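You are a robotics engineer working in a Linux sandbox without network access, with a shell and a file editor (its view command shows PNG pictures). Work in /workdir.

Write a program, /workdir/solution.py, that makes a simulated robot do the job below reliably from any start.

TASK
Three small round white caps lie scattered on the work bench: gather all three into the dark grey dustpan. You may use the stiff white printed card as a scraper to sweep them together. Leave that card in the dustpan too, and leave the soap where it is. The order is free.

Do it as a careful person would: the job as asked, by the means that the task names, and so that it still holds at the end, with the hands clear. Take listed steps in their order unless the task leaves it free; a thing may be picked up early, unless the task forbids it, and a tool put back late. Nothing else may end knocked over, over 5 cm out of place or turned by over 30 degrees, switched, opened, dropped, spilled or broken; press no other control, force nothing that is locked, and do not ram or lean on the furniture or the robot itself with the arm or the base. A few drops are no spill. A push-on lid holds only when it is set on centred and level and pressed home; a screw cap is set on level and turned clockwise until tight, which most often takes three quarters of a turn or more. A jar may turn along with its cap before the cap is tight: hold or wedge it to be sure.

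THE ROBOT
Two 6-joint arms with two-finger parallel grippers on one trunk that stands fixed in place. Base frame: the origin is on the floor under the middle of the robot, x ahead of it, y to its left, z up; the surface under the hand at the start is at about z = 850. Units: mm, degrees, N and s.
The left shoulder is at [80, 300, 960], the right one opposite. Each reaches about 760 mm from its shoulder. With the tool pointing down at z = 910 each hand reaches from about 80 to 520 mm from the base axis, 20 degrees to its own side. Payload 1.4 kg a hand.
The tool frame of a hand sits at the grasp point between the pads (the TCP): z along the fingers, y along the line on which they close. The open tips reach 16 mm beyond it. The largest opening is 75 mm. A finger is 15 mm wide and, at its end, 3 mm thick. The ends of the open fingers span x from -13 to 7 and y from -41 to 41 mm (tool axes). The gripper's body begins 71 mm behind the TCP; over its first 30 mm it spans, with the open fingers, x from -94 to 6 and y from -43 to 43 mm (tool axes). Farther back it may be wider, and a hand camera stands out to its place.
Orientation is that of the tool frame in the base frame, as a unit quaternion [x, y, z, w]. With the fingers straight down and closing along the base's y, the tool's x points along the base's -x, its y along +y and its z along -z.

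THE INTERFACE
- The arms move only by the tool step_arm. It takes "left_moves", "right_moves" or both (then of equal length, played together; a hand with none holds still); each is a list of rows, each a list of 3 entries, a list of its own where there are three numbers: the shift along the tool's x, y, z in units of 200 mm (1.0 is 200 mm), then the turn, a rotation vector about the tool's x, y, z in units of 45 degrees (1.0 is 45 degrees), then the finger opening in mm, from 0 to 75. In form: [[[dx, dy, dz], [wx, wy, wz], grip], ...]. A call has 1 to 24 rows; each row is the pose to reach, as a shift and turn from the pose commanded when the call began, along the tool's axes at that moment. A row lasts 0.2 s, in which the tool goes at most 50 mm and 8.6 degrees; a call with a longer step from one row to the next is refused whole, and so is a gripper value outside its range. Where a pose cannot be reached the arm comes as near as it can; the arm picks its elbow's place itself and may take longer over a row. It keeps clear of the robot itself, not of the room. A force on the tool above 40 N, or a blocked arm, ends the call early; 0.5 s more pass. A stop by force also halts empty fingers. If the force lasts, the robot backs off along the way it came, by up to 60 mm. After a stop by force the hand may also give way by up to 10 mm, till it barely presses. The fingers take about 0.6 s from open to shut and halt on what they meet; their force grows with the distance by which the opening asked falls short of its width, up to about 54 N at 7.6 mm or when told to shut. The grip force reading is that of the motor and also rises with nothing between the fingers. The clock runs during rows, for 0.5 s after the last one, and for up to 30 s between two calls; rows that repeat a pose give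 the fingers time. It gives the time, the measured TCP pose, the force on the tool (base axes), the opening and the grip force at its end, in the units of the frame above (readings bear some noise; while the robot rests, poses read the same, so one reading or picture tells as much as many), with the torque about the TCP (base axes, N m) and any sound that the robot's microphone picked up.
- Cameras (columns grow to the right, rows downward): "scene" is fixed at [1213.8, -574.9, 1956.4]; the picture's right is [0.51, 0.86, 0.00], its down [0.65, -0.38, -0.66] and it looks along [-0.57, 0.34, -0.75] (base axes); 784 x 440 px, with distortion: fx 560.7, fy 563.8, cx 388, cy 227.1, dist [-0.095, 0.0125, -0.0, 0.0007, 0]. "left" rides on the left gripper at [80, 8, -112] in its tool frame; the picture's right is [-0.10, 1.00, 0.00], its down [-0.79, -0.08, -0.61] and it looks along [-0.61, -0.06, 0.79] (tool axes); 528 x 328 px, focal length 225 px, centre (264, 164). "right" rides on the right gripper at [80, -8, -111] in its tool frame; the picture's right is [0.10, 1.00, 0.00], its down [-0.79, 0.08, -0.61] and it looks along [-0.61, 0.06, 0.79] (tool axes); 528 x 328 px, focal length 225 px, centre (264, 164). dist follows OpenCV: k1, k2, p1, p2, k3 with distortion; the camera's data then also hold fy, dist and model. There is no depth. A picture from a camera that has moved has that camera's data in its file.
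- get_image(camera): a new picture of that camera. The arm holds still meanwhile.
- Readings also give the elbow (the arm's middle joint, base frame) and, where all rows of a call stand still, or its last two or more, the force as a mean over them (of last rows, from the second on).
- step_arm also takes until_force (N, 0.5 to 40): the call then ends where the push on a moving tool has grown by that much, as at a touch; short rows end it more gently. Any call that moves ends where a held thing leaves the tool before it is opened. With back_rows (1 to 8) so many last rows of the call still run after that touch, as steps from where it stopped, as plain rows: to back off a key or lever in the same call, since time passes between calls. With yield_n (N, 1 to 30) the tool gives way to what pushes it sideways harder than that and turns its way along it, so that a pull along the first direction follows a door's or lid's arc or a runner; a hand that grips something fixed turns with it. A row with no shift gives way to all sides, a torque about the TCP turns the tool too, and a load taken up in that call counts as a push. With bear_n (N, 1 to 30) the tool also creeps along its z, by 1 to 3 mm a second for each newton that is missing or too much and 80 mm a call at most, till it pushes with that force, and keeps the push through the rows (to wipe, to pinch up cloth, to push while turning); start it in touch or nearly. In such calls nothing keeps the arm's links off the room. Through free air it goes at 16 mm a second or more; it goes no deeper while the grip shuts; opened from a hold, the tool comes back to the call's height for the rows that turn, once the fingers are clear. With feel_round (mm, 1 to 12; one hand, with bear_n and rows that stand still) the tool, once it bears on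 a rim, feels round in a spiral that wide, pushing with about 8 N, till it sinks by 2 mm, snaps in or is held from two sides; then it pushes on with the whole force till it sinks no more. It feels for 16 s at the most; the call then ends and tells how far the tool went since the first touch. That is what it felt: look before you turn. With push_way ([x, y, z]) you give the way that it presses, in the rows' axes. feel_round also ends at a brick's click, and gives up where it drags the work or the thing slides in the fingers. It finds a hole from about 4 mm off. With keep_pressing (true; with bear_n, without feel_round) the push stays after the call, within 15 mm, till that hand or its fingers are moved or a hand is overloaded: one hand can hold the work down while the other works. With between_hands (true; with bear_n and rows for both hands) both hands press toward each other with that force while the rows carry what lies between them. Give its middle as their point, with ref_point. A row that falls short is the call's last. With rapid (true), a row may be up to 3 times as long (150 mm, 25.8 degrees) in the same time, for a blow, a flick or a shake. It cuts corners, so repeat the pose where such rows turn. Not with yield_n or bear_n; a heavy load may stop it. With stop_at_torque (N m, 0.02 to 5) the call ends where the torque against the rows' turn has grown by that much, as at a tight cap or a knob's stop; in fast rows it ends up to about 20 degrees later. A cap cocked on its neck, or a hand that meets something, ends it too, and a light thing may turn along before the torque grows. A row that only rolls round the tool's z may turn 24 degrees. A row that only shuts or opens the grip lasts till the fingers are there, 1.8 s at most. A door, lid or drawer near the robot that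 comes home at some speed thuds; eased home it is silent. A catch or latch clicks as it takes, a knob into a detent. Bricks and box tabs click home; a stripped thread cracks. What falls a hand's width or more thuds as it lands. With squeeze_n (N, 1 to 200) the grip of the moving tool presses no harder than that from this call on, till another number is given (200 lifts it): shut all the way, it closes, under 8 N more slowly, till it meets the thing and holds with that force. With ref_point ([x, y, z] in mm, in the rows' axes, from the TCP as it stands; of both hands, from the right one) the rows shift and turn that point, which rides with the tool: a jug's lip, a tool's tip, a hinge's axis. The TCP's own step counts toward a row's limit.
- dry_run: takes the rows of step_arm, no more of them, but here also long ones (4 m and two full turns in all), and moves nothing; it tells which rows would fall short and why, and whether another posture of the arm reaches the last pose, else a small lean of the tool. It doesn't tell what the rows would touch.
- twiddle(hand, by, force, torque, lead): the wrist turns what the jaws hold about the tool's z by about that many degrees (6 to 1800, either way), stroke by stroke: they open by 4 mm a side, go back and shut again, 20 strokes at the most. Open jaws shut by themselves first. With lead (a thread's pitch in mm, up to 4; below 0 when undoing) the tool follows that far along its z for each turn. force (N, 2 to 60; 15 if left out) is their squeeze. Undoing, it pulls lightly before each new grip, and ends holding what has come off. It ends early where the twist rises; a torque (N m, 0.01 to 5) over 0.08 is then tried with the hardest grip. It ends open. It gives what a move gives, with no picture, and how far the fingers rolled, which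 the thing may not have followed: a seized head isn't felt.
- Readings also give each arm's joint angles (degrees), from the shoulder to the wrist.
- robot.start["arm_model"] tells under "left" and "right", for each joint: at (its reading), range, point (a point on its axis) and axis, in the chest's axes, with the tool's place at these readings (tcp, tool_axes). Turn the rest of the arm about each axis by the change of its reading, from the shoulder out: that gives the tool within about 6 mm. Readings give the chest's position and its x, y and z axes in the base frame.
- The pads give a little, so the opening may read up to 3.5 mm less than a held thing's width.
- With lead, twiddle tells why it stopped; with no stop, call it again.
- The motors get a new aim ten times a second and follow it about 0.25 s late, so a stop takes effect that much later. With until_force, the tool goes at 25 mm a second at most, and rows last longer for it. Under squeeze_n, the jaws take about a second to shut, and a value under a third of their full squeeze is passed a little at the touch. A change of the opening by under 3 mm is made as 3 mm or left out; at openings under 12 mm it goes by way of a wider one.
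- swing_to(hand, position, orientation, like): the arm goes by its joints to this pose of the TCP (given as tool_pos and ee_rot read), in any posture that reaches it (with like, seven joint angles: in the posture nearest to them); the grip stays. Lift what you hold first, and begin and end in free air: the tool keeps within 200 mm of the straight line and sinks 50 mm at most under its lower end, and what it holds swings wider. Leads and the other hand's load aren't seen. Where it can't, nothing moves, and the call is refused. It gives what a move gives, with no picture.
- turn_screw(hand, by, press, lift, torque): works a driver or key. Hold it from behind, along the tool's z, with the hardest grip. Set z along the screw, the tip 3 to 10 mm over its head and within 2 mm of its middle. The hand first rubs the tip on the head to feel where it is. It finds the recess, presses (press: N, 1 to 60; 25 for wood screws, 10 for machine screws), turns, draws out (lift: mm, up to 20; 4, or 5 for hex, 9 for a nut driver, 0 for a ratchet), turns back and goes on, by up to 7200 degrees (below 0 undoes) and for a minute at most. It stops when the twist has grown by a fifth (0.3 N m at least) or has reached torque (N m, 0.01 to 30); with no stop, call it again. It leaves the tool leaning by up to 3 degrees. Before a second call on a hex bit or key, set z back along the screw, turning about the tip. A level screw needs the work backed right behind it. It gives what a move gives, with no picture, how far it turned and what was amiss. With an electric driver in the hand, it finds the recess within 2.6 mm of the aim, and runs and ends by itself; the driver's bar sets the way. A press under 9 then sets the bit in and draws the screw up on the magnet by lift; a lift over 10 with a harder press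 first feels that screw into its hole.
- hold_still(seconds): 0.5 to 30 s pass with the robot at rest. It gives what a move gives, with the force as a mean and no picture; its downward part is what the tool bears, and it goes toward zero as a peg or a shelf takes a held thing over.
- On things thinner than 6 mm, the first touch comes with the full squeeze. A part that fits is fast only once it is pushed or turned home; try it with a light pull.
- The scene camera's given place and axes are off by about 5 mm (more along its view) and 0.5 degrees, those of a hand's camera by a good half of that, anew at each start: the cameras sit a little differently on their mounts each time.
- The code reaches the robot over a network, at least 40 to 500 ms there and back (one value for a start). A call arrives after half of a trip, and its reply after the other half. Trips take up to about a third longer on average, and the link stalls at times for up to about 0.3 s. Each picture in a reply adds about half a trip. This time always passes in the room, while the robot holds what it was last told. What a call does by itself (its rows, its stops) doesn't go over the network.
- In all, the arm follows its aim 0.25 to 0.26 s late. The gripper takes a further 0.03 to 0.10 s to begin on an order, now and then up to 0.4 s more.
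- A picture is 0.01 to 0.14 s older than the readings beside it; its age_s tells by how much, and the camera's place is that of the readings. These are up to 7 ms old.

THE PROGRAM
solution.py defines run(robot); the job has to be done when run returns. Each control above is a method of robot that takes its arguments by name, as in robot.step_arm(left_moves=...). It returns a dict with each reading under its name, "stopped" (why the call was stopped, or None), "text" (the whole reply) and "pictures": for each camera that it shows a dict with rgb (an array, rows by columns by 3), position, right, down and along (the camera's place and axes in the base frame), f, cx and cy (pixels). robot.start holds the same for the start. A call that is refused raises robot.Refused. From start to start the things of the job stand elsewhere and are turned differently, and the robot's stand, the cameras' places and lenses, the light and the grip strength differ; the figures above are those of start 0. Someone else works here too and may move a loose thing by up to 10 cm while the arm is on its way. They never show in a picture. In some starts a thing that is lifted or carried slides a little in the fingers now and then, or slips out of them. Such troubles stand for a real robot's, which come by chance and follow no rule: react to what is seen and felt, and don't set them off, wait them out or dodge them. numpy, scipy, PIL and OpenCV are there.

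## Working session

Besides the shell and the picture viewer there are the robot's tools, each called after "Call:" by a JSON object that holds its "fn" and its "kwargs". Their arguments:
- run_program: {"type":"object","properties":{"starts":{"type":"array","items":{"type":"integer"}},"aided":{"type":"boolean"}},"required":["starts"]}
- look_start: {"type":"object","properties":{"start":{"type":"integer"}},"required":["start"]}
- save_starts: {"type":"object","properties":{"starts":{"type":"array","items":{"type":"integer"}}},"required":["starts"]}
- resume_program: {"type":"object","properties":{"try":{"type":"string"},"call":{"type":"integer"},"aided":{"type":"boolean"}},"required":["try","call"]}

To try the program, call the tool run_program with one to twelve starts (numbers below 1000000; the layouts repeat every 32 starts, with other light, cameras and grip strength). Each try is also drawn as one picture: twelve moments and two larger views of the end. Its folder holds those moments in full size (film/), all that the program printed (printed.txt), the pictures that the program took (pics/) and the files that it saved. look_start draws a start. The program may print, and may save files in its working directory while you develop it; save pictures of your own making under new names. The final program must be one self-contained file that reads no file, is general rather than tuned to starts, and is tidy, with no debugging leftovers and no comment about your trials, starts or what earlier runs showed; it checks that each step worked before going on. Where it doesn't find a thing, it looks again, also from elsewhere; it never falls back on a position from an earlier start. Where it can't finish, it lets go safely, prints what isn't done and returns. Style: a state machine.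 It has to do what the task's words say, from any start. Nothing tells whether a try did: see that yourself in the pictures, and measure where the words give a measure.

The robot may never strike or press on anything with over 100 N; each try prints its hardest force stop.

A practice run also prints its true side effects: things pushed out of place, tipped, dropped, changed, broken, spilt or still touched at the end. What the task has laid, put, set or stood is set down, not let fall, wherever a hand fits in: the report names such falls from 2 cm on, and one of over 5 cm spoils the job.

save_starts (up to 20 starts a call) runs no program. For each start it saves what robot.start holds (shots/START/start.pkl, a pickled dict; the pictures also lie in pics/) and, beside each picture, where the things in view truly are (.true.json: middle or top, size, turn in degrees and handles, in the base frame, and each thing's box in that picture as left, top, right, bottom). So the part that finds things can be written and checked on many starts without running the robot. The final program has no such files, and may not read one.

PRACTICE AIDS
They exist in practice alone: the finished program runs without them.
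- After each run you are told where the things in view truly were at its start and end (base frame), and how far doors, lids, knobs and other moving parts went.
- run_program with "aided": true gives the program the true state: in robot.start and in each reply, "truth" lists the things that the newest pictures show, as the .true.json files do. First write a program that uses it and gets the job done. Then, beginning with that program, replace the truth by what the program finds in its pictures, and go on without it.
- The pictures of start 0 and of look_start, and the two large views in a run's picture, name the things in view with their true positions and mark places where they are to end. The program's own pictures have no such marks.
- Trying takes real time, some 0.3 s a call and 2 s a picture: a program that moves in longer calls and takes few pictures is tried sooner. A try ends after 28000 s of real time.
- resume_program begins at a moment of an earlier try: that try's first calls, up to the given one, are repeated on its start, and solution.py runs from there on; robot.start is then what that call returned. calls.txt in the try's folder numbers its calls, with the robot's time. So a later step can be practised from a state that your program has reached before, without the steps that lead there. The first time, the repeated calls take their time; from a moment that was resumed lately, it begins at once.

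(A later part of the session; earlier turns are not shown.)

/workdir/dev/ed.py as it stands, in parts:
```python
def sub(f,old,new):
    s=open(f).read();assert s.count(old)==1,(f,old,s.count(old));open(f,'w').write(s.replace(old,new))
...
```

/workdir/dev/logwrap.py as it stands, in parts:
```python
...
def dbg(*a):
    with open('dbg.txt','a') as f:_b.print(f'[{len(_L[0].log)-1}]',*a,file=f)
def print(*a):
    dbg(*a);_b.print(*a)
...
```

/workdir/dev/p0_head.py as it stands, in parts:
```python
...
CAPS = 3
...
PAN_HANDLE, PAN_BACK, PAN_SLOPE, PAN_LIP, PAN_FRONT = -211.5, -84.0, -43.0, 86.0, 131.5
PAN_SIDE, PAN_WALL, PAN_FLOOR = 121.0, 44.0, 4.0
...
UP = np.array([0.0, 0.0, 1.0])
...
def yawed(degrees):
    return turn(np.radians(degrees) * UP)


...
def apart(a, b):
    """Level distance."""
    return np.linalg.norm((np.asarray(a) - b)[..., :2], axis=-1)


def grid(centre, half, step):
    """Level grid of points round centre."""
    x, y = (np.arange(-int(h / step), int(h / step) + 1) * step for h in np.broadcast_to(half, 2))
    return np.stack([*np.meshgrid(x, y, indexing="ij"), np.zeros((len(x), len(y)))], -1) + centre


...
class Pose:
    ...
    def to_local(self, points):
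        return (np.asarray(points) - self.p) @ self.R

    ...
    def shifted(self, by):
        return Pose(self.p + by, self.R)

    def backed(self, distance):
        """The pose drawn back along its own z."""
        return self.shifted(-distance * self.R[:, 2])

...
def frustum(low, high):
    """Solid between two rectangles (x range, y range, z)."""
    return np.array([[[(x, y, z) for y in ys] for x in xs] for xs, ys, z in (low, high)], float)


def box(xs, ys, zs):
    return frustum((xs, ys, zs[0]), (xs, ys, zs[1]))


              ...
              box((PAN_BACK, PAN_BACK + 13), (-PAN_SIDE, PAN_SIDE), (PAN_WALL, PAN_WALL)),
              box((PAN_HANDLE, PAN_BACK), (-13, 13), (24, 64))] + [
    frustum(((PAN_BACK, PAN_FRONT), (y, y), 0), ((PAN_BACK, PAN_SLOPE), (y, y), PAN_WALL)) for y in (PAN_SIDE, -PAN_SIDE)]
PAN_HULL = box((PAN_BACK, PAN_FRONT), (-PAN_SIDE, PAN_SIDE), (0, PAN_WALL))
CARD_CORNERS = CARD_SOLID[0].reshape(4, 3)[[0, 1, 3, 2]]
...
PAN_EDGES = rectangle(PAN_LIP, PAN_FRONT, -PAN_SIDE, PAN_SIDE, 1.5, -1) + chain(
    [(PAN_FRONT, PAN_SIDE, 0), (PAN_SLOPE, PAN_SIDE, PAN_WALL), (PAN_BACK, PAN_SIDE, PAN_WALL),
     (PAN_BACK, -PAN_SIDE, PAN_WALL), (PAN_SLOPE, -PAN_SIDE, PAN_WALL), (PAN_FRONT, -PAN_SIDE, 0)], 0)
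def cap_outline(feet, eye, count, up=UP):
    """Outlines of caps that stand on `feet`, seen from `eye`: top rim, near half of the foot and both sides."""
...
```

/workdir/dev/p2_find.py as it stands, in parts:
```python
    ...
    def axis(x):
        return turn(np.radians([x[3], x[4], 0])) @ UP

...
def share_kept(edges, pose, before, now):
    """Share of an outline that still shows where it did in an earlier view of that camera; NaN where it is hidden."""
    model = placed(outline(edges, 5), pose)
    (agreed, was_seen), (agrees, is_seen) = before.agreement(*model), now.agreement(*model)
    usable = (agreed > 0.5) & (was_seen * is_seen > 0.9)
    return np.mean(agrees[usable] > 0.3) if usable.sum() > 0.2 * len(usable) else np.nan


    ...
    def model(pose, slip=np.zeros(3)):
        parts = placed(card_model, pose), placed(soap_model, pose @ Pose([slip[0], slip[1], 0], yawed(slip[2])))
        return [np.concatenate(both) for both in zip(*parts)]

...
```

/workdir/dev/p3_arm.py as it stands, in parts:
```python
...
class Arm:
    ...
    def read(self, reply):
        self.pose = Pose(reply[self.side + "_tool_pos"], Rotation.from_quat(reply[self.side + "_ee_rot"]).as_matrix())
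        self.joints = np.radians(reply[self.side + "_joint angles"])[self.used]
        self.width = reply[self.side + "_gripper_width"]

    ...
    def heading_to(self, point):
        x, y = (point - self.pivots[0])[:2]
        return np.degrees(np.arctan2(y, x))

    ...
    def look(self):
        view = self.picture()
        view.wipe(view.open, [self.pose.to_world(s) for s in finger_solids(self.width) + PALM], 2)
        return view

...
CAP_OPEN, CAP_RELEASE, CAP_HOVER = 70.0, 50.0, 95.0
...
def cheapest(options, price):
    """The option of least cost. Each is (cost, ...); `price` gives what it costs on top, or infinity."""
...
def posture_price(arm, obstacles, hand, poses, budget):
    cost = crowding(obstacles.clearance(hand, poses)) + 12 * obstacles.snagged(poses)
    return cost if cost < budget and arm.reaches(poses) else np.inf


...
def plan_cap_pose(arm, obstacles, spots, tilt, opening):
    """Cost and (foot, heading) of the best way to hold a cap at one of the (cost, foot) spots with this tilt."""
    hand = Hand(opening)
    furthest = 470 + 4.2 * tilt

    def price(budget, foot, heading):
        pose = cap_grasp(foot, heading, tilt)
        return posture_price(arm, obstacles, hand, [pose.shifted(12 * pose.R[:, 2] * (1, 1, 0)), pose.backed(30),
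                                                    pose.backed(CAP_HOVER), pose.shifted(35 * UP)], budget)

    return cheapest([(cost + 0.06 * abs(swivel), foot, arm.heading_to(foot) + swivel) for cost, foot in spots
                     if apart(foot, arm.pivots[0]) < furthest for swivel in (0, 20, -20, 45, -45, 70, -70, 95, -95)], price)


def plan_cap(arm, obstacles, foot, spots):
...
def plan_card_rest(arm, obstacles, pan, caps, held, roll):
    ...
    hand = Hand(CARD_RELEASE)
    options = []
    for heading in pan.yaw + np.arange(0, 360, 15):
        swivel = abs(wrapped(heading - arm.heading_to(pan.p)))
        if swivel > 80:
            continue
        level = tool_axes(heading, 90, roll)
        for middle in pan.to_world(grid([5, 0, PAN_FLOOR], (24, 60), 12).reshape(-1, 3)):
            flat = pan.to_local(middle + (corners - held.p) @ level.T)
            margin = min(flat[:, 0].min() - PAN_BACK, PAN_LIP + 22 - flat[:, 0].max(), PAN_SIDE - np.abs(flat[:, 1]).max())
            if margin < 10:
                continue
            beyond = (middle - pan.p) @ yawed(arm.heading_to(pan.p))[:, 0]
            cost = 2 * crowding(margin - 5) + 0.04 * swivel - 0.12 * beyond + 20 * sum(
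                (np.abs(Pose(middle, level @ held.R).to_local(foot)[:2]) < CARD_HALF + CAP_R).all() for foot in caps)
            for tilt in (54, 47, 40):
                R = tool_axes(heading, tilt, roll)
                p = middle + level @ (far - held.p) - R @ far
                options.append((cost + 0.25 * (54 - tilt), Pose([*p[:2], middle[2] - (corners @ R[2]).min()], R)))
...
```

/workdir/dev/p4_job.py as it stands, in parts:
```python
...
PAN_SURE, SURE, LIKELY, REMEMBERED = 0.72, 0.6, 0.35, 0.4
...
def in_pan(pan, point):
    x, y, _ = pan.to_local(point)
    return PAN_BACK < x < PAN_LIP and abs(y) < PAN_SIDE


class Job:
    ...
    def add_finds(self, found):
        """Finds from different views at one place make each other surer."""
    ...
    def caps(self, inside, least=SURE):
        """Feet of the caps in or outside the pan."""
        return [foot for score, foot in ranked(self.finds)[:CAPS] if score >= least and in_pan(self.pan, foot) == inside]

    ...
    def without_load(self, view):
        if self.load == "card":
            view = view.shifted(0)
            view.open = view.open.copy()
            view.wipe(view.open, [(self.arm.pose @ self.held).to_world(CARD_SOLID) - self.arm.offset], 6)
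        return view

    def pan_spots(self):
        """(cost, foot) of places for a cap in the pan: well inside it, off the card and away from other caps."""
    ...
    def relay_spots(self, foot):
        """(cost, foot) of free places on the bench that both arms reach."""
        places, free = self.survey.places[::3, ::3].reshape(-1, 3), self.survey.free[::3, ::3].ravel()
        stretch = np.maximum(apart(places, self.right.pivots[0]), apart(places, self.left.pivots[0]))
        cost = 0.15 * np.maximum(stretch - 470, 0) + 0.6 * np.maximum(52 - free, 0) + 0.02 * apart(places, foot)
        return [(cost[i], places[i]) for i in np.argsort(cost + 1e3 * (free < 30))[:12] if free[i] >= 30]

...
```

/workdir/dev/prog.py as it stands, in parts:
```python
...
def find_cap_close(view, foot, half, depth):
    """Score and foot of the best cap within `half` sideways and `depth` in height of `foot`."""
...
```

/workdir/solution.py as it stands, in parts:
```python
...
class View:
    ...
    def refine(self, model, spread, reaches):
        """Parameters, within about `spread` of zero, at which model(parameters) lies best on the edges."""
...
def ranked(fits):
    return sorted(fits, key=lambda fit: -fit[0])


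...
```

```bash
cd /workdir/dev; cat -n p4_job.py | sed -n 1,220p
```

```text
     1	
     2	
     3	# ---------------------------------------------------------------- the job
     4	
     5	PAN_SURE, SURE, LIKELY, REMEMBERED = 0.72, 0.6, 0.35, 0.4
     6	LOOKOUTS = [np.array([x, y, BENCH]) for y in (-330, -40, 250) for x in (400, 570)]
     7	MOST_SETBACKS, MOST_SEARCHES, MOST_STEPS = 10, 2, 200
     8	
     9	
    10	def in_pan(pan, point):
    11	    x, y, _ = pan.to_local(point)
    12	    return PAN_BACK < x < PAN_LIP and abs(y) < PAN_SIDE
    13	
    14	
    15	class Job:
    16	    """A state machine: each state is a method that returns the next one. Places are in the scene camera's frame."""
    17	
    18	    def __init__(self, robot):
    19	        self.robot = robot
    20	        self.left, self.right = Arm(robot, "left"), Arm(robot, "right")
    21	        self.arm = self.right
    22	        self.view = self.pan_view = self.survey = self.pan = self.card = self.laid = None
    23	        self.front = np.inf
    24	        # [score, foot] of what may be caps; where caps were set down; where a close look found none.
    25	        self.finds, self.stowed, self.relayed, self.misses = [], [], [], []
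    26	        self.lookouts, self.snags = [], []
    27	        # The load: "card" or "cap", its pose in the tool, how it was taken, and the way it has come, as the arm reads it.
    28	        self.load, self.held, self.how, self.way = None, None, None, []
    29	        self.setbacks = self.searches = 0
    30	
    31	    def run(self):
    32	        state = self.prepare
    33	        for _ in range(MOST_STEPS):
    34	            if state is None or self.setbacks > MOST_SETBACKS:
    35	                break
    36	            dbg('STATE', state.__name__)
    37	            try:
    38	                state = state()
    39	            except (Interrupted, self.robot.Refused) as reason:
    40	                print(f"{state.__name__}: {reason}")
    41	                self.setbacks += 1
    42	                state = self.recover
    43	        self.finish()
    44	
    45	    # ------------------------------------------------------------ what is known
    46	
    47	    def scene(self):
    48	        view = View(self.robot.get_image(camera="scene")["pictures"]["scene"])
    49	        view.wipe(view.open, self.left.solids() + self.right.solids(), 1)
    50	        return view
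    51	
    52	    def take_in(self, view, centre, half):
    53	        """Adds what a view shows round `centre` to what is known."""
    54	        if self.pan is None:
    55	            score, pan = find_pan(view, centre, half)
    56	            dbg(f'pan {score:.2f}', pan and pan.p, pan and pan.yaw)
    57	            self.pan = pan if score > PAN_SURE else None
    58	        if self.pan is not None and self.card is None and self.laid is not None:
    59	            score, card = view.fit(CARD_EDGES, self.pan @ self.laid, LEVEL, (2, 1.5))
    60	            dbg(f'card again {score:.2f}', card.p, card.yaw)
    61	            self.card = card if score > LIKELY else None
    62	        if self.pan is not None and self.card is None:
    63	            score, card = find_card(view, centre + PAN_FLOOR / 2 * UP, half)
    64	            if card is not None and not in_pan(self.pan, card.p):
    65	                raised = find_card(view, centre + SOAP_H * UP, half)
    66	                if raised[0] > score - 0.2 and soap_shows(view, raised[1]):
    67	                    score, card = raised
    68	            dbg(f'card {score:.2f}', card and card.p, card and card.yaw)
    69	            self.card = card if score > 0.5 else None
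    70	            if self.card is not None and in_pan(self.pan, card.p):
    71	                self.laid = self.pan.inverse() @ card
    72	        found = find_caps(view, centre, half)
    73	        dbg('caps', [(round(float(s), 2), f[:2].round().tolist()) for s, f in found if s > .3])
    74	        self.add_finds((score - 0.15 * sum(apart(foot, miss) < 20 for miss in self.misses), foot) for score, foot in found)
    75	
    76	    def add_finds(self, found):
    77	        """Finds from different views at one place make each other surer."""
    78	        earlier = list(self.finds)
    79	        for score, foot in found:
    80	            if score > LIKELY:
    81	                same = min(earlier, key=lambda find: apart(find[1], foot), default=None)
    82	                if same is not None and apart(same[1], foot) < 35:
    83	                    same[0] += (1 - same[0]) * score
    84	                    earlier = [find for find in earlier if find is not same]
    85	                else:
    86	                    self.finds.append([score, foot])
    87	
    88	    def caps(self, inside, least=SURE):
    89	        """Feet of the caps in or outside the pan."""
    90	        return [foot for score, foot in ranked(self.finds)[:CAPS] if score >= least and in_pan(self.pan, foot) == inside]
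    91	
    92	    def caps_in_pan(self):
    93	        return self.caps(True) + [self.pan.to_world(local) for local in self.stowed]
    94	
    95	    def card_on_soap(self):
    96	        return self.card is not None and self.card.p[2] > BENCH + SOAP_H / 2
    97	
    98	    def obstacles(self, but=None):
    99	        solids = [self.pan.to_world(s) for s in PAN_SOLIDS]
   100	        solids += [CAP_SOLID + foot for foot in self.caps(False) + self.caps_in_pan() if foot is not but]
   101	        if self.card_on_soap() and self.card is not but:
   102	            solids += [self.card.to_world(s) for s in (CARD_SOLID, SOAP_SOLID)]
   103	        return Obstacles(np.vstack([surface(solids, 7), self.survey.clutter]), self.snags)
   104	
   105	    def pan_has_moved(self, view):
   106	        return self.pan_view is not None and share_kept(PAN_EDGES, self.pan, self.pan_view, self.without_load(view)) < 0.72
   107	
   108	    def without_load(self, view):
   109	        if self.load == "card":
   110	            view = view.shifted(0)
   111	            view.open = view.open.copy()
   112	            view.wipe(view.open, [(self.arm.pose @ self.held).to_world(CARD_SOLID) - self.arm.offset], 6)
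   113	        return view
   114	
   115	    def pan_spots(self):
   116	        """(cost, foot) of places for a cap in the pan: well inside it, off the card and away from other caps."""
   117	        spots, others = [], self.caps_in_pan()
   118	        for local in grid([-5, 0, PAN_FLOOR], (51, 85), 17).reshape(-1, 3):
   119	            foot = self.pan.to_world(local)
   120	            wall = min(local[0] - PAN_BACK, PAN_LIP - 8 - local[0], PAN_SIDE - abs(local[1])) - CAP_R
   121	            cap = min([apart(foot, other) for other in others], default=np.inf) - 2 * CAP_R
   122	            card = ROOMY if self.card is None else (np.abs(self.card.to_local(foot)[:2]) - CARD_HALF).max() - CAP_R
   123	            if cap > 10:
   124	                spots.append((crowding(wall) + crowding(cap) + 0.4 * crowding(max(card + 8, 0)), foot))
   125	        return sorted(spots, key=lambda spot: spot[0])[:25]
   126	
   127	    def relay_spots(self, foot):
   128	        """(cost, foot) of free places on the bench that both arms reach."""
   129	        places, free = self.survey.places[::3, ::3].reshape(-1, 3), self.survey.free[::3, ::3].ravel()
   130	        stretch = np.maximum(apart(places, self.right.pivots[0]), apart(places, self.left.pivots[0]))
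   131	        cost = 0.15 * np.maximum(stretch - 470, 0) + 0.6 * np.maximum(52 - free, 0) + 0.02 * apart(places, foot)
   132	        return [(cost[i], places[i]) for i in np.argsort(cost + 1e3 * (free < 30))[:12] if free[i] >= 30]
   133	
   134	    # ------------------------------------------------------------ shared moves
   135	
   136	    def use(self, arm):
   137	        (self.left if arm is self.right else self.right).park()
   138	        self.arm = arm
   139	        return arm
   140	
   141	    def carry(self, route):
   142	        route = [pose.shifted(self.arm.offset) for pose in route]
   143	        self.way += trace([self.arm.aim] + route, 25)
   144	        self.arm.move(route[0], step=12)
   145	        self.arm.move(*route[1:], step=25)
   146	
   147	    def go_back(self, height):
   148	        """Takes the load back the way that it came, to `height` above where it was taken."""
   149	        here = int(np.argmin([np.linalg.norm(pose.p - self.arm.pose.p) for pose in self.way]))
   150	        above = self.way[0].shifted(height * UP)
   151	        self.arm.move(*[pose for pose in self.way[here:0:-1] if apart(pose.p, above.p) > 5 or pose.p[2] > above.p[2]],
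   152	                      above, step=25)
   153	        self.way = [self.way[0], above]
   154	
   155	    def lower(self, rest, press):
   156	        """Sets the load down, and checks that the hand has got there."""
   157	        arm = self.arm
   158	        rest = rest.shifted(arm.offset)
   159	        arm.move(rest.shifted(18 * UP), step=12)
   160	        arm.reach(rest.shifted(-press * UP), step=6)
   161	        dbg('down', arm.pose.p - rest.p, 'width', arm.width)
   162	        if apart(arm.pose.p, rest.p) > 14 or arm.pose.p[2] > rest.p[2] + 14:
   163	            raise Interrupted("something is in the way")
   164	
   165	    def let_go(self, opening):
   166	        arm, load, self.load = self.arm, self.load, None
   167	        arm.set_grip(*np.arange(opening, arm.width + 4, -7)[::-1])
   168	        if load == "card":
   169	            arm.move(arm.aim.shifted(-30 * arm.aim.R[:, 2] * (1, 1, 0) + 4 * UP), step=6)
   170	        else:
   171	            arm.move(arm.aim.backed(20).shifted(16 * UP), arm.aim.backed(70).shifted(16 * UP), step=15)
   172	
   173	    def card_in_hand(self, view):
   174	        """Score of the card in the fingers, and by how much the scene camera sees it off its place there."""
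   175	        expected = (self.arm.pose @ self.held).shifted(-self.arm.offset)
   176	        score, seen = view.fit(CARD_EDGES, expected, (15, 15, 1, 2, 2, 6), (10, 6, 3, 1.5), least=0.5)
   177	        dbg(f'held {score:.2f}', seen.p - expected.p, np.degrees(rotation_vector(seen.R @ expected.R.T)))
   178	        return score, seen.p - expected.p
   179	
   180	    def still_holds(self):
   181	        if self.load == "card":
   182	            view = self.scene()
   183	            lying = best_of(find_card(view, WORK_MIDDLE + z * UP, WORK_HALF) for z in (0, SOAP_H))[0]
   184	            return lying < 0.5 or self.card_in_hand(view)[0] > lying - 0.2
   185	        self.arm.set_grip(0, 0)
   186	        return self.arm.width > CAP_H / 2
   187	
   188	    # ------------------------------------------------------------ states
   189	
   190	    def prepare(self):
   191	        for arm in (self.right, self.left):
   192	            self.arm = arm
   193	            arm.park()
   194	            arm.calibrate()
   195	            dbg('mount', arm.mount_error)
   196	        return self.look_round
   197	
   198	    def look_round(self):
   199	        for arm in (self.right, self.left):
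   200	            arm.park()
   201	        self.view = self.pan_view = self.scene()
   202	        self.pan, self.card, self.finds = None, None, []
   203	        self.take_in(self.view, WORK_MIDDLE, WORK_HALF)
   204	        stowed = [] if self.pan is None else [self.pan.to_world(local) for local in self.stowed]
   205	        self.add_finds((REMEMBERED, foot) for foot in stowed + self.relayed)
   206	        self.lookouts = [foot for score, foot in ranked(self.finds) if score < SURE][:3] + LOOKOUTS
   207	        return self.decide
   208	
   209	    def search(self):
   210	        if not self.lookouts:
   211	            self.searches += 1
   212	            return self.look_round if self.searches < MOST_SEARCHES else None
   213	        target = self.lookouts.pop(0)
   214	        arm = self.use(self.right if target[1] < 20 else self.left)
   215	        self.take_in(arm.overlook(target), target * (1, 1, 0) + BENCH * UP, (200, 300))
   216	        return self.decide
   217	
   218	    def decide(self):
   219	        if self.pan is None or (self.card is None and self.lookouts):
   220	            return self.search
```

```bash
cd /workdir/dev; cat -n p4_job.py | sed -n 220,440p; cat st.py ed.py
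```

```text
   220	            return self.search
   221	        loose = self.caps(False)
   222	        known = [self.pan.to_world(s) for s in (PAN_HULL, PAN_SOLIDS[2])] + [CAP_SOLID + foot for foot in loose]
   223	        if self.card_on_soap():
   224	            known += [self.card.to_world(s) for s in (CARD_SOLID, SOAP_SOLID)]
   225	        self.front = min([self.front, self.pan.p[0]] + [foot[0] - 5 for foot in loose])
   226	        self.survey = Survey(self.view, known, self.front)
   227	        if self.card_on_soap():
   228	            return self.take_card
   229	        if loose:
   230	            return self.take_cap
   231	        return self.search if len(self.caps(True)) < CAPS or self.card is None else None
   232	
   233	    def take_card(self):
   234	        arm = self.use(self.right)
   235	        how = self.how = plan_card_grasp(arm, self.obstacles(but=self.card), self.card)
   236	        dbg('how', how)
   237	        card = self.card.shifted(arm.offset)
   238	
   239	        def sight(half):
   240	            score, seen = find_card_close(arm.look(), card, half)
   241	            dbg(f'sight {score:.2f}', seen.p, np.degrees(rotation_vector(seen.R @ self.card.R.T)), 'err', arm.pose.to_local(card_grasp(seen, *how).p))
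   242	            if score < 0.6:
   243	                raise Interrupted("the card is not where it was")
   244	            return seen
   245	
   246	        arm.go_over(card_stations(card_grasp(card, *how))[0], 75)
   247	        card = sight(48)
   248	        if arm.shifts_offset(card.p, self.card.p):
   249	            return self.look_round
   250	        arm.move(card_stations(card_grasp(card, *how))[1], grip=CARD_OPEN)
   251	        card = sight(16)
   252	        grasp = card_grasp(card, *how)
   253	        arm.reach(grasp.shifted(-20 * grasp.R[:, 2] * (1, 1, 0)), step=10)
   254	        for attempt in range(5):
   255	            arm.reach(grasp, step=6, run_up=12 * (attempt > 0))
   256	            card = sight(8)
   257	            grasp = card_grasp(card, *how)
   258	            error = np.abs(arm.pose.to_local(grasp.p))
   259	            if (error < (15, 7, 3)).all():
   260	                break
   261	        if (error > (25, 10, 6)).any():
   262	            raise Interrupted("the fingers do not get to the card")
   263	        arm.shifts_offset(card.p, self.card.p)
   264	        self.load, self.held, self.way = "card", pinched(arm.pose.inverse() @ card), [arm.pose]
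   265	        arm.set_grip(30, 22, 14, 6, 0, 0, squeeze_n=200)
   266	        arm.move(arm.aim.shifted(50 * UP), step=10)
   267	        kept = share_kept(CARD_EDGES, self.card, self.view, self.scene())
   268	        dbg(f'left behind {kept:.2f}')
   269	        if kept > 0.8:
   270	            self.load = None
   271	            raise Interrupted("the card has stayed on the soap")
   272	        return self.lay_card
   273	
   274	    def lay_card(self):
   275	        arm = self.arm
   276	        if self.pan_has_moved(self.scene()):
   277	            return self.follow_pan
   278	        obstacles = self.obstacles()
   279	        rest = plan_card_rest(arm, obstacles, self.pan, self.caps_in_pan(), self.held, self.how[-1])
   280	        dbg('rest', self.pan.to_local(rest.p), rest.R[:, 2], 'held', self.held.p)
   281	        hand = Hand(0, self.held.to_world(surface([CARD_SOLID])))
   282	        self.carry(plan_route(arm, obstacles, hand, arm.aim.shifted(-arm.offset), rest, (55, 75, 95)))
   283	        view = self.scene()
   284	        if self.pan_has_moved(view):
   285	            return self.follow_pan
   286	        score, off = self.card_in_hand(view)
   287	        if score > SURE:
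   288	            arm.offset = arm.offset - off * (1, 1, 0)
   289	        elif not self.still_holds():
   290	            raise Interrupted("the card is not in the fingers")
   291	        self.lower(rest, 2)
   292	        self.let_go(CARD_RELEASE)
   293	        return self.look_round
   294	
   295	    def take_cap(self):
   296	        foot = min(self.caps(False), key=lambda foot: apart(foot, self.right.pivots[0]))
   297	        obstacles = self.obstacles(but=foot)
   298	        direct = plan_cap(self.right, obstacles, foot, self.pan_spots())
   299	        relayed = plan_cap(self.left, obstacles, foot, self.relay_spots(foot))
   300	        near = apart(foot, self.right.pivots[0]) < 560
   301	        arm = self.use(self.right if direct[0] < np.inf and (near or direct[0] < relayed[0] + 5) else self.left)
   302	        cost, heading, tilt = direct if arm is self.right else relayed
   303	        dbg('plan', arm.side, np.array(direct, float), np.array(relayed, float))
   304	        if cost == np.inf:
   305	            self.misses.append(foot)
   306	            raise Interrupted("a cap is out of reach")
   307	
   308	        heights = []
   309	
   310	        def sight(near, half, depth):
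   311	            view = arm.look()
   312	            score, found = find_cap_close(view, near, half, depth)
   313	            if score < 0.4:
   314	                self.misses.append(foot)
   315	                raise Interrupted("no cap where one seemed to be")
   316	            heights.append(found[2])
   317	            dbg(f'sight {score:.2f}', found, 'err', arm.pose.to_local(cap_grasp(at_height(view, found, np.median(heights)), heading, tilt).p))
   318	            return at_height(view, found, np.median(heights[-3:]))
   319	
   320	        arm.go_over(cap_grasp(foot + arm.offset, heading, tilt).backed(CAP_HOVER), CAP_OPEN)
   321	        seen = sight(foot + arm.offset, 50, 25)
   322	        if arm.shifts_offset(seen, foot):
   323	            return self.look_round
   324	        arm.move(cap_grasp(seen, heading, tilt).backed(36), step=15)
   325	        seen = sight(seen, 20, 15)
   326	        for attempt in range(4):
   327	            arm.reach(cap_grasp(seen, heading, tilt), step=8, run_up=20 * (attempt > 0))
   328	            seen = sight(seen, 12, 8)
   329	            error = np.abs((cap_grasp(seen, heading, tilt).p - arm.pose.p) @ yawed(heading))
   330	            if (error < (4, 8, 3.5)).all():
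   331	                break
   332	        if (error > (8, 13, 8)).any():
   333	            raise Interrupted("the fingers do not get to the cap")
   334	        arm.shifts_offset(seen, foot)
   335	        self.held, self.how, self.way = Pose(arm.pose.to_local(seen) * (1, 0, 1)), (foot, tilt), [arm.pose]
   336	        arm.set_grip(0, 0, squeeze_n=25)
   337	        dbg('width', arm.width)
   338	        if abs(arm.width - 2 * CAP_R) > 6:
   339	            raise Interrupted("the cap is not between the fingers")
   340	        self.load = "cap"
   341	        self.relayed = [place for place in self.relayed if apart(place, foot) > 35]
   342	        self.finds = [find for find in self.finds if find[1] is not foot]
   343	        return self.set_cap
   344	
   345	    def set_cap(self):
   346	        arm, (origin, tilt) = self.arm, self.how
   347	        stowing = arm is self.right
   348	        if stowing and self.pan_has_moved(self.scene()):
   349	            return self.follow_pan
   350	        obstacles = self.obstacles()
   351	        place = plan_cap_pose(arm, obstacles, self.pan_spots() if stowing else self.relay_spots(origin), tilt, CAP_RELEASE)[1]
   352	        if place is None:
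   353	            raise Interrupted("no place for the cap is within reach")
   354	        foot, R = place[0], tool_axes(place[1], tilt)
   355	        rest = Pose(foot - R @ self.held.p, R)
   356	        hand = Hand(2 * CAP_R, self.held.p + surface([CAP_SOLID]) @ R)
   357	        gates = self.pan.to_world([(PAN_FRONT + 20, y, 0) for y in (-70, 0, 70)]) if stowing else ()
   358	        route = plan_route(arm, obstacles, hand, arm.pose.shifted(-arm.offset), rest, (26, 48, 70, 90), gates)
   359	        dbg('spot', foot, self.pan.to_local(foot), place[1], 'lift', route[2].p[2] - rest.p[2])
   360	        self.carry(route)
   361	        if stowing and self.pan_has_moved(self.scene()):
   362	            return self.follow_pan
   363	        if arm.width < CAP_H / 2:
   364	            raise Interrupted("the cap has slipped out")
   365	        self.lower(rest, 3)
   366	        self.let_go(CAP_RELEASE)
   367	        score, seen = find_cap_close(arm.look(), foot + arm.offset, 20, 13)
   368	        dbg(f'set {score:.2f}', seen - foot - arm.offset)
   369	        if score > 0.4:
   370	            self.misses = [miss for miss in self.misses if apart(miss, foot) > 40]
   371	            if stowing:
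   372	                self.stowed.append(self.pan.to_local(foot))
   373	            else:
   374	                self.relayed.append(foot)
   375	        return self.look_round
   376	
   377	    def follow_pan(self):
   378	        """Takes the load out of the way and finds the pan anew, with what lies in it."""
   379	        self.go_back(35)
   380	        view = self.without_load(self.scene())
   381	        score, pan = find_pan(view, self.pan.p, 260)
   382	        dbg(f'follow {score:.2f}', pan and pan.p - self.pan.p, pan and pan.yaw - self.pan.yaw)
   383	        if score < PAN_SURE or apart(pan.p, self.pan.p) > 140 or abs(wrapped(pan.yaw - self.pan.yaw)) > 60:
   384	            raise Interrupted("the dustpan is not where it was")
   385	        change = pan @ self.pan.inverse()
   386	        self.finds = [[score, change.to_world(foot) if in_pan(self.pan, foot) else foot] for score, foot in self.finds]
   387	        if self.card is not None and in_pan(self.pan, self.card.p):
   388	            self.card = change @ self.card
   389	        self.pan, self.pan_view = pan, view if apart(pan.p, self.pan.p) > 8 else None
   390	        return self.lay_card if self.load == "card" else self.set_cap
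   391	
   392	    def recover(self):
   393	        arm = self.arm
   394	        self.snags.append(arm.aim.shifted(-arm.offset))
   395	        if self.load and self.still_holds():
   396	            return self.put_back
   397	        self.load = None
   398	        if arm.aim.p[2] < BENCH + 90:
   399	            arm.set_grip(*[arm.grip or CAP_RELEASE] * 3)
   400	            arm.move(arm.aim.backed(45), step=12)
   401	        return self.look_round
   402	
   403	    def put_back(self):
   404	        """Returns the load by the way that it came."""
   405	        self.go_back(15)
   406	        self.arm.reach(self.way[0], step=6)
   407	        self.let_go(CARD_OPEN if self.load == "card" else CAP_RELEASE)
   408	        return self.look_round
   409	
   410	    def finish(self):
   411	        try:
   412	            if self.load:
   413	                self.put_back()
   414	            for arm in (self.right, self.left):
   415	                arm.park()
   416	        except (Interrupted, self.robot.Refused) as reason:
   417	            print(f"Not done: the hands are not clear ({reason}).")
   418	        if self.pan is None:
   419	            print("Not done: the dustpan was not found.")
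   420	            return
   421	        missing = CAPS - len(self.caps(True))
   422	        card_in = self.card is not None and in_pan(self.pan, self.card.p)
   423	        if missing:
   424	            print(f"Not done: {missing} of the caps not seen in the dustpan.")
   425	        if not card_in:
   426	            print("Not done: the card was not seen in the dustpan.")
   427	        if card_in and not missing:
   428	            print("Done: the three caps and the card lie in the dustpan.")
   429	
   430	
   431	def run(robot):
   432	    Job(robot).run()
import sys,re,numpy as np,os
np.set_printoptions(precision=1,suppress=True,linewidth=200)
for run in sys.argv[1:]:
    t=open(run+'/dbg.txt').read()
    V=lambda pat:np.array([m.split() for m in re.findall(pat,t)],float)
    down=V(r'down \[(.*?)\]');sets=V(r'set [-\d.]+ \[(.*?)\]')
    F=lambda pat:[float(x) for x in re.findall(pat,t)]
    print(os.path.basename(run),'pan%.2f'%min(F(r'\] pan ([\d.]+)')),'sight%.2f'%min(F(r'sight ([\d.]+)')),'n',len(F(r'sight ([\d.]+)')),'kept',F(r'behind ([\d.]+)'),'held',F(r'held ([\d.]+)'),'set%.2f'%min(F(r'set ([-\d.]+)')),'w',min(F(r'\] width ([\d.]+)')),
      'down xy%.0f z'%np.abs(down[:,:2]).max(),down[:,2].round().astype(int),'setxy%.0f'%np.linalg.norm(sets[:,:2],axis=1).max(),'srch',t.count('STATE search'),'rec',t.count('STATE recover'),'fol',t.count('STATE follow'))
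def sub(f,old,new):
    s=open(f).read();assert s.count(old)==1,(f,old,s.count(old));open(f,'w').write(s.replace(old,new))
def between(f,a,b,new):
    s=open(f).read();i=s.index(a);j=s.index(b,i);open(f,'w').write(s[:i]+new+s[j:])
```

```bash
cd /workdir; ls runs | tail -30; cat > dev/t15.py <<'EOF'
import sys,re,glob,numpy as np
np.set_printoptions(precision=1,suppress=True,linewidth=200)
rows=[]
for run in sys.argv[1:]:
    try:t=open(run+'/dbg.txt').read()
    except: continue
    for blk in t.split('STATE ')[1:]:
        if not blk.startswith('take_cap'):continue
        s=re.findall(r'sight ([\d.]+) \[(.*?)\]',blk)
        if not s: continue
        side=re.findall(r'plan (\w+)',blk)[0]
        z=[float(x[1].split()[2]) for x in s]
        rows.append((z[0],z[1] if len(z)>1 else np.nan,z[-1] if len(z)>2 else np.nan,float(s[0][0]),side=='right',len(z)))
        if len(z)<3 or abs(z[0]-z[-1])>9: print(run[-25:],side,[(x[0],x[1]) for x in s])
r=np.array(rows);print(len(r))
for i in range(3):print(np.nanpercentile(r[:,i],[0,2,10,50,90,98,100]))
print(np.nanpercentile(r[:,0]-r[:,2],[0,2,10,50,90,98,100]))
EOF
python3 dev/t15.py runs/01[3-8]*
```

```text
014_start100011
014_start100012
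014_start100013
014_start100014
014_start100015
014_start100016
014_start100017
014_start100018
014_start100020
014_start100022
015_start100023
015_start100024
015_start100025
015_start100026
016_start100010
016_start100027
017_start100010
017_start100027
018_start53
018_start54
018_start55
018_start56
018_start57
018_start58
018_start59
018_start60
018_start61
018_start62
018_start63
018_start64
runs/013_start100000 left [('0.70', '561.9 187.7 832.6')]
runs/013_start100001 left [('0.81', '438.6 177.8 858.3')]
runs/013_start100002 left [('0.73', '568.5 218.2 832.9'), ('0.76', '561.8 219.9 845.2'), ('0.82', '561.3 221.1 847.1')]
runs/013_start100005 left [('0.81', '517.6 167.7 832.9'), ('0.76', '512.7 171.3 845. '), ('0.80', '513.  172.  846.4')]
runs/014_start100011 right [('0.66', '426.1  11.7 838.4'), ('0.82', '422.   13.4 845.3'), ('0.86', '421.4  13.6 848.5'), ('0.78', '422.1  13.4 848.8'), ('0.84', '421.4  13.2 848.6'), ('0.87', '421.9  12.4 848.9')]
runs/014_start100012 left [('0.83', '574.1 162.6 842.6'), ('0.79', '563.  166.4 853.3'), ('0.83', '562.6 167.6 853.2'), ('0.80', '562.8 167.1 853.3')]
runs/014_start100016 left [('0.80', '573.1 165.3 837. '), ('0.79', '564.  170.6 849. '), ('0.85', '564.  170.7 848.6'), ('0.85', '563.8 170.  849. ')]
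runs/014_start100018 left [('0.69', '571.5 171.6 833.3'), ('0.67', '564.  170.6 845.6'), ('0.85', '564.3 169.  845.7')]
runs/015_start100024 left [('0.78', '521.3 217.7 836.3'), ('0.74', '512.9 218.1 847.6'), ('0.81', '513.1 218.2 847.5'), ('0.81', '513.8 218.9 847.2'), ('0.78', '513.7 218.5 847.4')]
runs/018_start53 left [('0.80', '523.3 212.4 842.4'), ('0.84', '513.6 217.4 852.3'), ('0.83', '513.2 219.2 851.5'), ('0.83', '512.8 218.6 851.8')]
runs/018_start55 right [('0.70', '429.5  11.5 838.2'), ('0.86', '429.1  11.5 845.5'), ('0.81', '429.   12.2 848.2')]
runs/018_start56 left [('0.79', '524.  218.4 833.5'), ('0.72', '513.1 217.2 847.5'), ('0.73', '512.6 216.3 847.7'), ('0.81', '512.2 216.5 847.7'), ('0.86', '512.6 217.3 847.7')]
runs/018_start57 right [('0.69', '466.6   1.  837.9'), ('0.87', '466.1  -0.9 844.3'), ('0.87', '466.8  -1.9 847.5')]
runs/018_start60 left [('0.79', '569.8 170.3 835.7'), ('0.77', '563.1 171.  846.7'), ('0.81', '563.9 169.9 847.4')]
runs/018_start64 left [('0.76', '540.9 191.  819.2')]
runs/018_start64 left [('0.76', '559.2 180.5 837.9')]
221
[819.2 833.1 838.5 847.  853.9 858.2 861.3]
[838.4 839.3 843.8 848.4 853.6 856.9 861. ]
[838.5 841.2 844.5 849.6 853.3 856.9 859.9]
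[-14.2 -11.9  -6.9  -2.1   1.5   3.6   8.1]
```

```bash
cd /workdir; grep -n -A14 "plan left" runs/018_start64/dbg.txt | cut -c1-220 | head -90; grep -B2 -A8 "plan left" runs/013_start100000/dbg.txt | cut -c1-200 | head -50
```

```text
40:[49] plan left [34.2 50.1 34. ] [  3.6 -22.6  20. ]
41-[52] sight 0.82 [426.6 153.1 835.8] err [ 14.7   5.  108.7]
42-[54] sight 0.87 [430.9 150.8 839.8] err [-4.7  0.1 41.4]
43-[56] sight 0.60 [433.6 148.4 841.4] err [-4.9 -2.   0.5]
44-[58] sight 0.59 [432.4 147.3 842.5] err [-1.9 -2.3 -1.3]
45-[59] width 31.8
46-[59] STATE set_cap
47-[59] spot [424.   6. 850.] [309.7 120.4  -0.2] -38.92571110126801 lift 26.0
48-[63] down [0. 1. 1.] width 31.8
49-[66] set 0.83 [-4.7  7.3 -0.6]
50-[66] STATE look_round
51-[69] pan 1.07 [ 484.2 -320.8  850.1] 79.2063316325379
52-[69] card again 0.93 [ 535.6 -313.3  852.1] 76.02889144424186
53-[69] caps [(0.83, [440.0, -308.0]), (0.76, [420.0, 0.0]), (0.56, [565.0, 175.0]), (0.44, [652.0, -478.0]), (0.41, [558.0, -370.0]), (0.36, [652.0, -445.0]), (0.33, [752.0, -135.0])]
54-[69] STATE decide
--
75:[94] plan left [inf nan nan] [ 7.9 31.1 20. ]
76-[97] sight 0.76 [540.9 191.  819.2] err [ 17.7  21.4 108.1]
77-[97] STATE look_round
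78-[100] pan 0.93 [ 484.2 -320.8  850.1] 79.2368450423726
79-[100] card again 0.92 [ 535.6 -313.2  852.1] 76.03447536883077
80-[100] caps [(0.85, [440.0, -308.0]), (0.71, [470.0, -265.0]), (0.56, [565.0, 175.0]), (0.46, [652.0, -478.0]), (0.42, [655.0, -448.0]), (0.4, [558.0, -370.0]), (0.39, [325.0, -182.0]), (0.33, [752.0, -135.0])]
81-[100] STATE decide
82-[100] STATE search
83-[103] caps [(0.73, [585.0, 160.0]), (0.37, [698.0, 108.0]), (0.32, [758.0, 212.0]), (0.31, [598.0, -72.0])]
84-[103] STATE decide
85-[103] STATE take_cap
86:[103] plan left [inf nan nan] [ 7.9 31.1 20. ]
87-[106] sight 0.76 [559.2 180.5 837.9] err [-15.4 -19.2  84.3]
88-[106] STATE look_round
89-[109] pan 0.94 [ 484.2 -320.8  850.1] 79.22469500641682
90-[109] card again 0.92 [ 535.6 -313.3  852.2] 76.03944194367735
91-[109] caps [(0.85, [440.0, -308.0]), (0.73, [470.0, -265.0]), (0.57, [565.0, 175.0]), (0.44, [652.0, -478.0]), (0.42, [655.0, -450.0]), (0.39, [558.0, -370.0]), (0.32, [752.0, -135.0]), (0.3, [525.0, -362.0])]
92-[109] STATE decide
93-[109] STATE search
94-[112] caps [(0.58, [550.0, 175.0]), (0.38, [658.0, 122.0]), (0.36, [740.0, 272.0]), (0.35, [712.0, 280.0]), (0.33, [538.0, 70.0]), (0.32, [658.0, 155.0]), (0.31, [660.0, 232.0]), (0.3, [645.0, -108.0])]
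95-[112] STATE decide
96-[112] STATE take_cap
97:[112] plan left [inf nan nan] [ 7.9 31.1 20. ]
98-[115] sight 0.77 [561.9 184.3 835.1] err [  0.8   3.  101.5]
99-[117] sight 0.72 [562.5 179.3 841.2] err [ 0.6 -2.7 41.3]
100-[119] sight 0.78 [564.2 176.9 843.1] err [ 0.6 -3.8  2.2]
101-[120] width 31.8
102-[120] STATE set_cap
103-[120] spot [424.   6. 850.] [309.8 120.2  -0.2] -38.92571110126801 lift 26.0
104-[124] down [-0.2  1.5 -3. ] width 31.8
105-[127] set 0.70 [-6.2  9.  -0.9]
106-[127] STATE look_round
107-[130] pan 0.93 [ 484.2 -320.8  850.1] 79.22524947795368
108-[130] card again 0.92 [ 535.6 -313.2  852.2] 76.07042206179142
109-[130] caps [(0.85, [440.0, -308.0]), (0.69, [470.0, -265.0]), (0.48, [425.0, 5.0]), (0.45, [655.0, -450.0]), (0.41, [558.0, -370.0]), (0.41, [652.0, -478.0]), (0.33, [752.0, -135.0])]
110-[130] STATE decide
111-[130] STATE take_cap
[77] STATE decide
[77] STATE take_cap
[77] plan left [inf nan nan] [ 6.9 29.2 20. ]
[80] sight 0.70 [561.9 187.7 832.6] err [-15.4  14.6 127.5]
[80] STATE look_round
[83] pan 1.03 [ 472.4 -326.8  849.9] 80.57828519588323
[83] card 0.82 [ 524.9 -328.4  852. ] 76.50402142392556
[83] caps [(0.87, [452.0, -342.0]), (0.86, [435.0, -292.0]), (0.71, [542.0, 162.0]), (0.45, [655.0, -475.0]), (0.42, [282.0, -318.0]), (0.42, [740.0, 418.0]), (0.41, [535.0, -382.0]), (0.37, [248.0, -
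[83] STATE decide
[83] STATE take_cap
[83] plan left [inf nan nan] [  6.9 -60.9  20. ]
[86] sight 0.64 [550.6 171.  833. ] err [ -3.3 -20.6 107.5]
[88] sight 0.61 [559.4 170.5 838.8] err [-3.2  5.7 40. ]
[90] sight 0.70 [563.1 168.2 840.1] err [-7.2  6.1  4.5]
[92] sight 0.74 [563.8 168.  841.2] err [ 2.  -2.6  0.2]
[93] width 32.0
[93] STATE set_cap
[93] spot [406.   6. 850.] [317.4 120.    0.2] -40.38088522613979 lift 26.0
[97] down [-0.4 -1.3 -0.1] width 31.7
```

```bash
cd /workdir/dev; python3 - <<'EOF'
from ed import *
sub('p4_job.py','PAN_LIP - 8 - local[0]','PAN_LIP - 12 - local[0]')
sub('p4_job.py','''        score, seen = find_cap_close(arm.look(), foot + arm.offset, 20, 13)
        dbg(f'set {score:.2f}', seen - foot - arm.offset)
        if score > 0.4:
''','''        if find_cap_close(arm.look(), foot + arm.offset, 20, 13)[0] > 0.4:
''')
EOF
cat > build.sh <<'EOF'
#!/bin/bash
cd /workdir/dev; cat p0_head.py p1_vision.py p2_find.py p3_arm.py p4_job.py > prog.py
if [ "$1" = final ]; then grep -v '^ *dbg(' prog.py > ../solution.py; else cat prog.py logwrap.py > ../solution.py; fi
python3 -m py_compile ../solution.py && rm -rf ../__pycache__
EOF
./build.sh final; grep -n dbg ../solution.py; awk 'length>120{print FILENAME":"FNR": "length": "$0}' p[0-4]_*.py | grep -v "dbg("; python3 -m pyflakes ../solution.py; python3 -m pycodestyle --max-line-length=120 ../solution.py | head; wc ../solution.py
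```

```text
p0_head.py:156: 122:     frustum(((PAN_BACK, PAN_FRONT), (y, y), 0), ((PAN_BACK, PAN_SLOPE), (y, y), PAN_WALL)) for y in (PAN_SIDE, -PAN_SIDE)]
p2_find.py:44: 121:     x = view.refine(lambda x: cap_outline(foot + x[:3], view.camera.p, 64, axis(x)), (8, 8, 8, 2, 2), (4, 2.5, 1.5, 1.5))
p2_find.py:104: 123:         poses = [patch @ Pose(shift, yawed(skew)) for skew in range(-24, 25, 6) for shift in grid(0, 16, 4).reshape(-1, 3)]
p3_arm.py:249: 124:                      if apart(foot, arm.pivots[0]) < furthest for swivel in (0, 20, -20, 45, -45, 70, -70, 95, -95)], price)
p3_arm.py:337: 123:             margin = min(flat[:, 0].min() - PAN_BACK, PAN_LIP + 22 - flat[:, 0].max(), PAN_SIDE - np.abs(flat[:, 1]).max())
p3_arm.py:349: 123:         return posture_price(arm, obstacles, hand, [pose.shifted(-8 * UP), pose.backed(35), pose.shifted(60 * UP)], budget)
p4_job.py:27: 122:         # The load: "card" or "cap", its pose in the tool, how it was taken, and the way it has come, as the arm reads it.
p4_job.py:74: 123:         self.add_finds((score - 0.15 * sum(apart(foot, miss) < 20 for miss in self.misses), foot) for score, foot in found)
p4_job.py:90: 121:         return [foot for score, foot in ranked(self.finds)[:CAPS] if score >= least and in_pan(self.pan, foot) == inside]
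p4_job.py:106: 123:         return self.pan_view is not None and share_kept(PAN_EDGES, self.pan, self.pan_view, self.without_load(view)) < 0.72
p4_job.py:351: 126:         place = plan_cap_pose(arm, obstacles, self.pan_spots() if stowing else self.relay_spots(origin), tilt, CAP_RELEASE)[1]
 1330  7394 61588 ../solution.py
python3.13: No module named pyflakes
python3.13: No module named pycodestyle
```

```bash
cd /workdir/dev; python3 - <<'EOF'
from ed import *
sub('p0_head.py','''              box((PAN_HANDLE, PAN_BACK), (-13, 13), (24, 64))] + [
    frustum(((PAN_BACK, PAN_FRONT), (y, y), 0), ((PAN_BACK, PAN_SLOPE), (y, y), PAN_WALL)) for y in (PAN_SIDE, -PAN_SIDE)]
''','''              box((PAN_HANDLE, PAN_BACK), (-13, 13), (24, 64)),
              *(frustum(((PAN_BACK, PAN_FRONT), (y, y), 0), ((PAN_BACK, PAN_SLOPE), (y, y), PAN_WALL))
                for y in (PAN_SIDE, -PAN_SIDE))]
''')
sub('p2_find.py','''    x = view.refine(lambda x: cap_outline(foot + x[:3], view.camera.p, 64, axis(x)), (8, 8, 8, 2, 2), (4, 2.5, 1.5, 1.5))
''','''    def model(x):
        return cap_outline(foot + x[:3], view.camera.p, 64, axis(x))

    x = view.refine(model, (8, 8, 8, 2, 2), (4, 2.5, 1.5, 1.5))
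''')
sub('p2_find.py','''        poses = [patch @ Pose(shift, yawed(skew)) for skew in range(-24, 25, 6) for shift in grid(0, 16, 4).reshape(-1, 3)]
''','''        poses = [patch @ Pose(shift, yawed(skew))
                 for skew in range(-24, 25, 6) for shift in grid(0, 16, 4).reshape(-1, 3)]
''')
sub('p3_arm.py','''    return cheapest([(cost + 0.06 * abs(swivel), foot, arm.heading_to(foot) + swivel) for cost, foot in spots
                     if apart(foot, arm.pivots[0]) < furthest for swivel in (0, 20, -20, 45, -45, 70, -70, 95, -95)], price)
''','''    return cheapest([(cost + 0.06 * abs(swivel), foot, arm.heading_to(foot) + swivel)
                     for cost, foot in spots if apart(foot, arm.pivots[0]) < furthest
                     for swivel in (0, 20, -20, 45, -45, 70, -70, 95, -95)], price)
''')
sub('p3_arm.py','''            flat = pan.to_local(middle + (corners - held.p) @ level.T)
            margin = min(flat[:, 0].min() - PAN_BACK, PAN_LIP + 22 - flat[:, 0].max(), PAN_SIDE - np.abs(flat[:, 1]).max())
''','''            x, y, _ = pan.to_local(middle + (corners - held.p) @ level.T).T
            margin = min(x.min() - PAN_BACK, PAN_LIP + 22 - x.max(), PAN_SIDE - np.abs(y).max())
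''')
sub('p3_arm.py','''        return posture_price(arm, obstacles, hand, [pose.shifted(-8 * UP), pose.backed(35), pose.shifted(60 * UP)], budget)
''','''        poses = [pose.shifted(-8 * UP), pose.backed(35), pose.shifted(60 * UP)]
        return posture_price(arm, obstacles, hand, poses, budget)
''')
sub('p4_job.py','''        # The load: "card" or "cap", its pose in the tool, how it was taken, and the way it has come, as the arm reads it.
''','''        # The load ("card" or "cap"), its pose in the tool, how it was taken, and the way it has come (as read).
''')
sub('p4_job.py','''        self.add_finds((score - 0.15 * sum(apart(foot, miss) < 20 for miss in self.misses), foot) for score, foot in found)
''','''        self.add_finds((score - 0.15 * sum(apart(foot, miss) < 20 for miss in self.misses), foot)
                       for score, foot in found)
''')
sub('p4_job.py','''        return [foot for score, foot in ranked(self.finds)[:CAPS] if score >= least and in_pan(self.pan, foot) == inside]
''','''        return [foot for score, foot in ranked(self.finds)[:CAPS] if score >= SURE and in_pan(self.pan, foot) == inside]
''')
sub('p4_job.py','def caps(self, inside, least=SURE):','def caps(self, inside):')
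sub('p4_job.py','''        return self.pan_view is not None and share_kept(PAN_EDGES, self.pan, self.pan_view, self.without_load(view)) < 0.72
''','''        if self.pan_view is None:
            return False
        return share_kept(PAN_EDGES, self.pan, self.pan_view, self.without_load(view)) < 0.72
''')
sub('p4_job.py','''        place = plan_cap_pose(arm, obstacles, self.pan_spots() if stowing else self.relay_spots(origin), tilt, CAP_RELEASE)[1]
''','''        spots = self.pan_spots() if stowing else self.relay_spots(origin)
        place = plan_cap_pose(arm, obstacles, spots, tilt, CAP_RELEASE)[1]
''')
EOF
grep -n "self.caps(" p4_job.py; ./build.sh final; awk 'length>120{print FILENAME":"FNR": "length": "$0}' ../solution.py
python3 - <<'EOF'
import ast,re,builtins
src=open('/workdir/solution.py').read();t=ast.parse(src)
names=[n.id for n in ast.walk(t) if isinstance(n,ast.Name) and isinstance(n.ctx,ast.Load)]
attrs=[n.attr for n in ast.walk(t) if isinstance(n,ast.Attribute) and isinstance(n.ctx,ast.Load)]
for n in ast.walk(t):
    if isinstance(n,(ast.FunctionDef,ast.ClassDef)) and n.name not in names+attrs: print('unused def',n.name)
    if isinstance(n,ast.Name) and isinstance(n.ctx,ast.Store) and n.id not in names: print('unused name',n.id,n.lineno)
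    if isinstance(n,ast.Attribute) and isinstance(n.ctx,ast.Store) and n.attr not in attrs: print('unused attr',n.attr,n.lineno)
# unused locals per function
for f in ast.walk(t):
    if isinstance(f,ast.FunctionDef):
        st={n.id for n in ast.walk(f) if isinstance(n,ast.Name) and isinstance(n.ctx,ast.Store)}|{a.arg for a in f.args.args}
        ld={n.id for n in ast.walk(f) if isinstance(n,ast.Name) and isinstance(n.ctx,ast.Load)}
        if st-ld-{'_','self'}: print(f.name,st-ld)
defined={n.id for n in ast.walk(t) if isinstance(n,ast.Name) and isinstance(n.ctx,ast.Store)}|{n.name for n in ast.walk(t) if isinstance(n,(ast.FunctionDef,ast.ClassDef))}|{n.arg for n in ast.walk(t) if isinstance(n,ast.arg)}
print('undefined',set(names)-defined-set(dir(builtins)))
EOF
```

```text
94:        return self.caps(True) + [self.pan.to_world(local) for local in self.stowed]
101:        solids += [CAP_SOLID + foot for foot in self.caps(False) + self.caps_in_pan() if foot is not but]
224:        loose = self.caps(False)
234:        return self.search if len(self.caps(True)) < CAPS or self.card is None else None
299:        foot = min(self.caps(False), key=lambda foot: apart(foot, self.right.pivots[0]))
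423:        missing = CAPS - len(self.caps(True))
unused def __init__
unused def __matmul__
unused def __init__
unused def __init__
unused def __init__
unused def __init__
unused def __init__
unused def __init__
unused name _ 343
unused name _ 46
unused name _ 454
unused name _ 593
unused name _ 837
unused name _ 935
unused name _ 957
unused name _ 436
unused name _ 498
unused name _ 885
unused name _ 412
unused name _ 466
undefined {'np', 'least_squares', 'reason', 'itertools', 'cv2', 'cKDTree', 'Rotation'}
```

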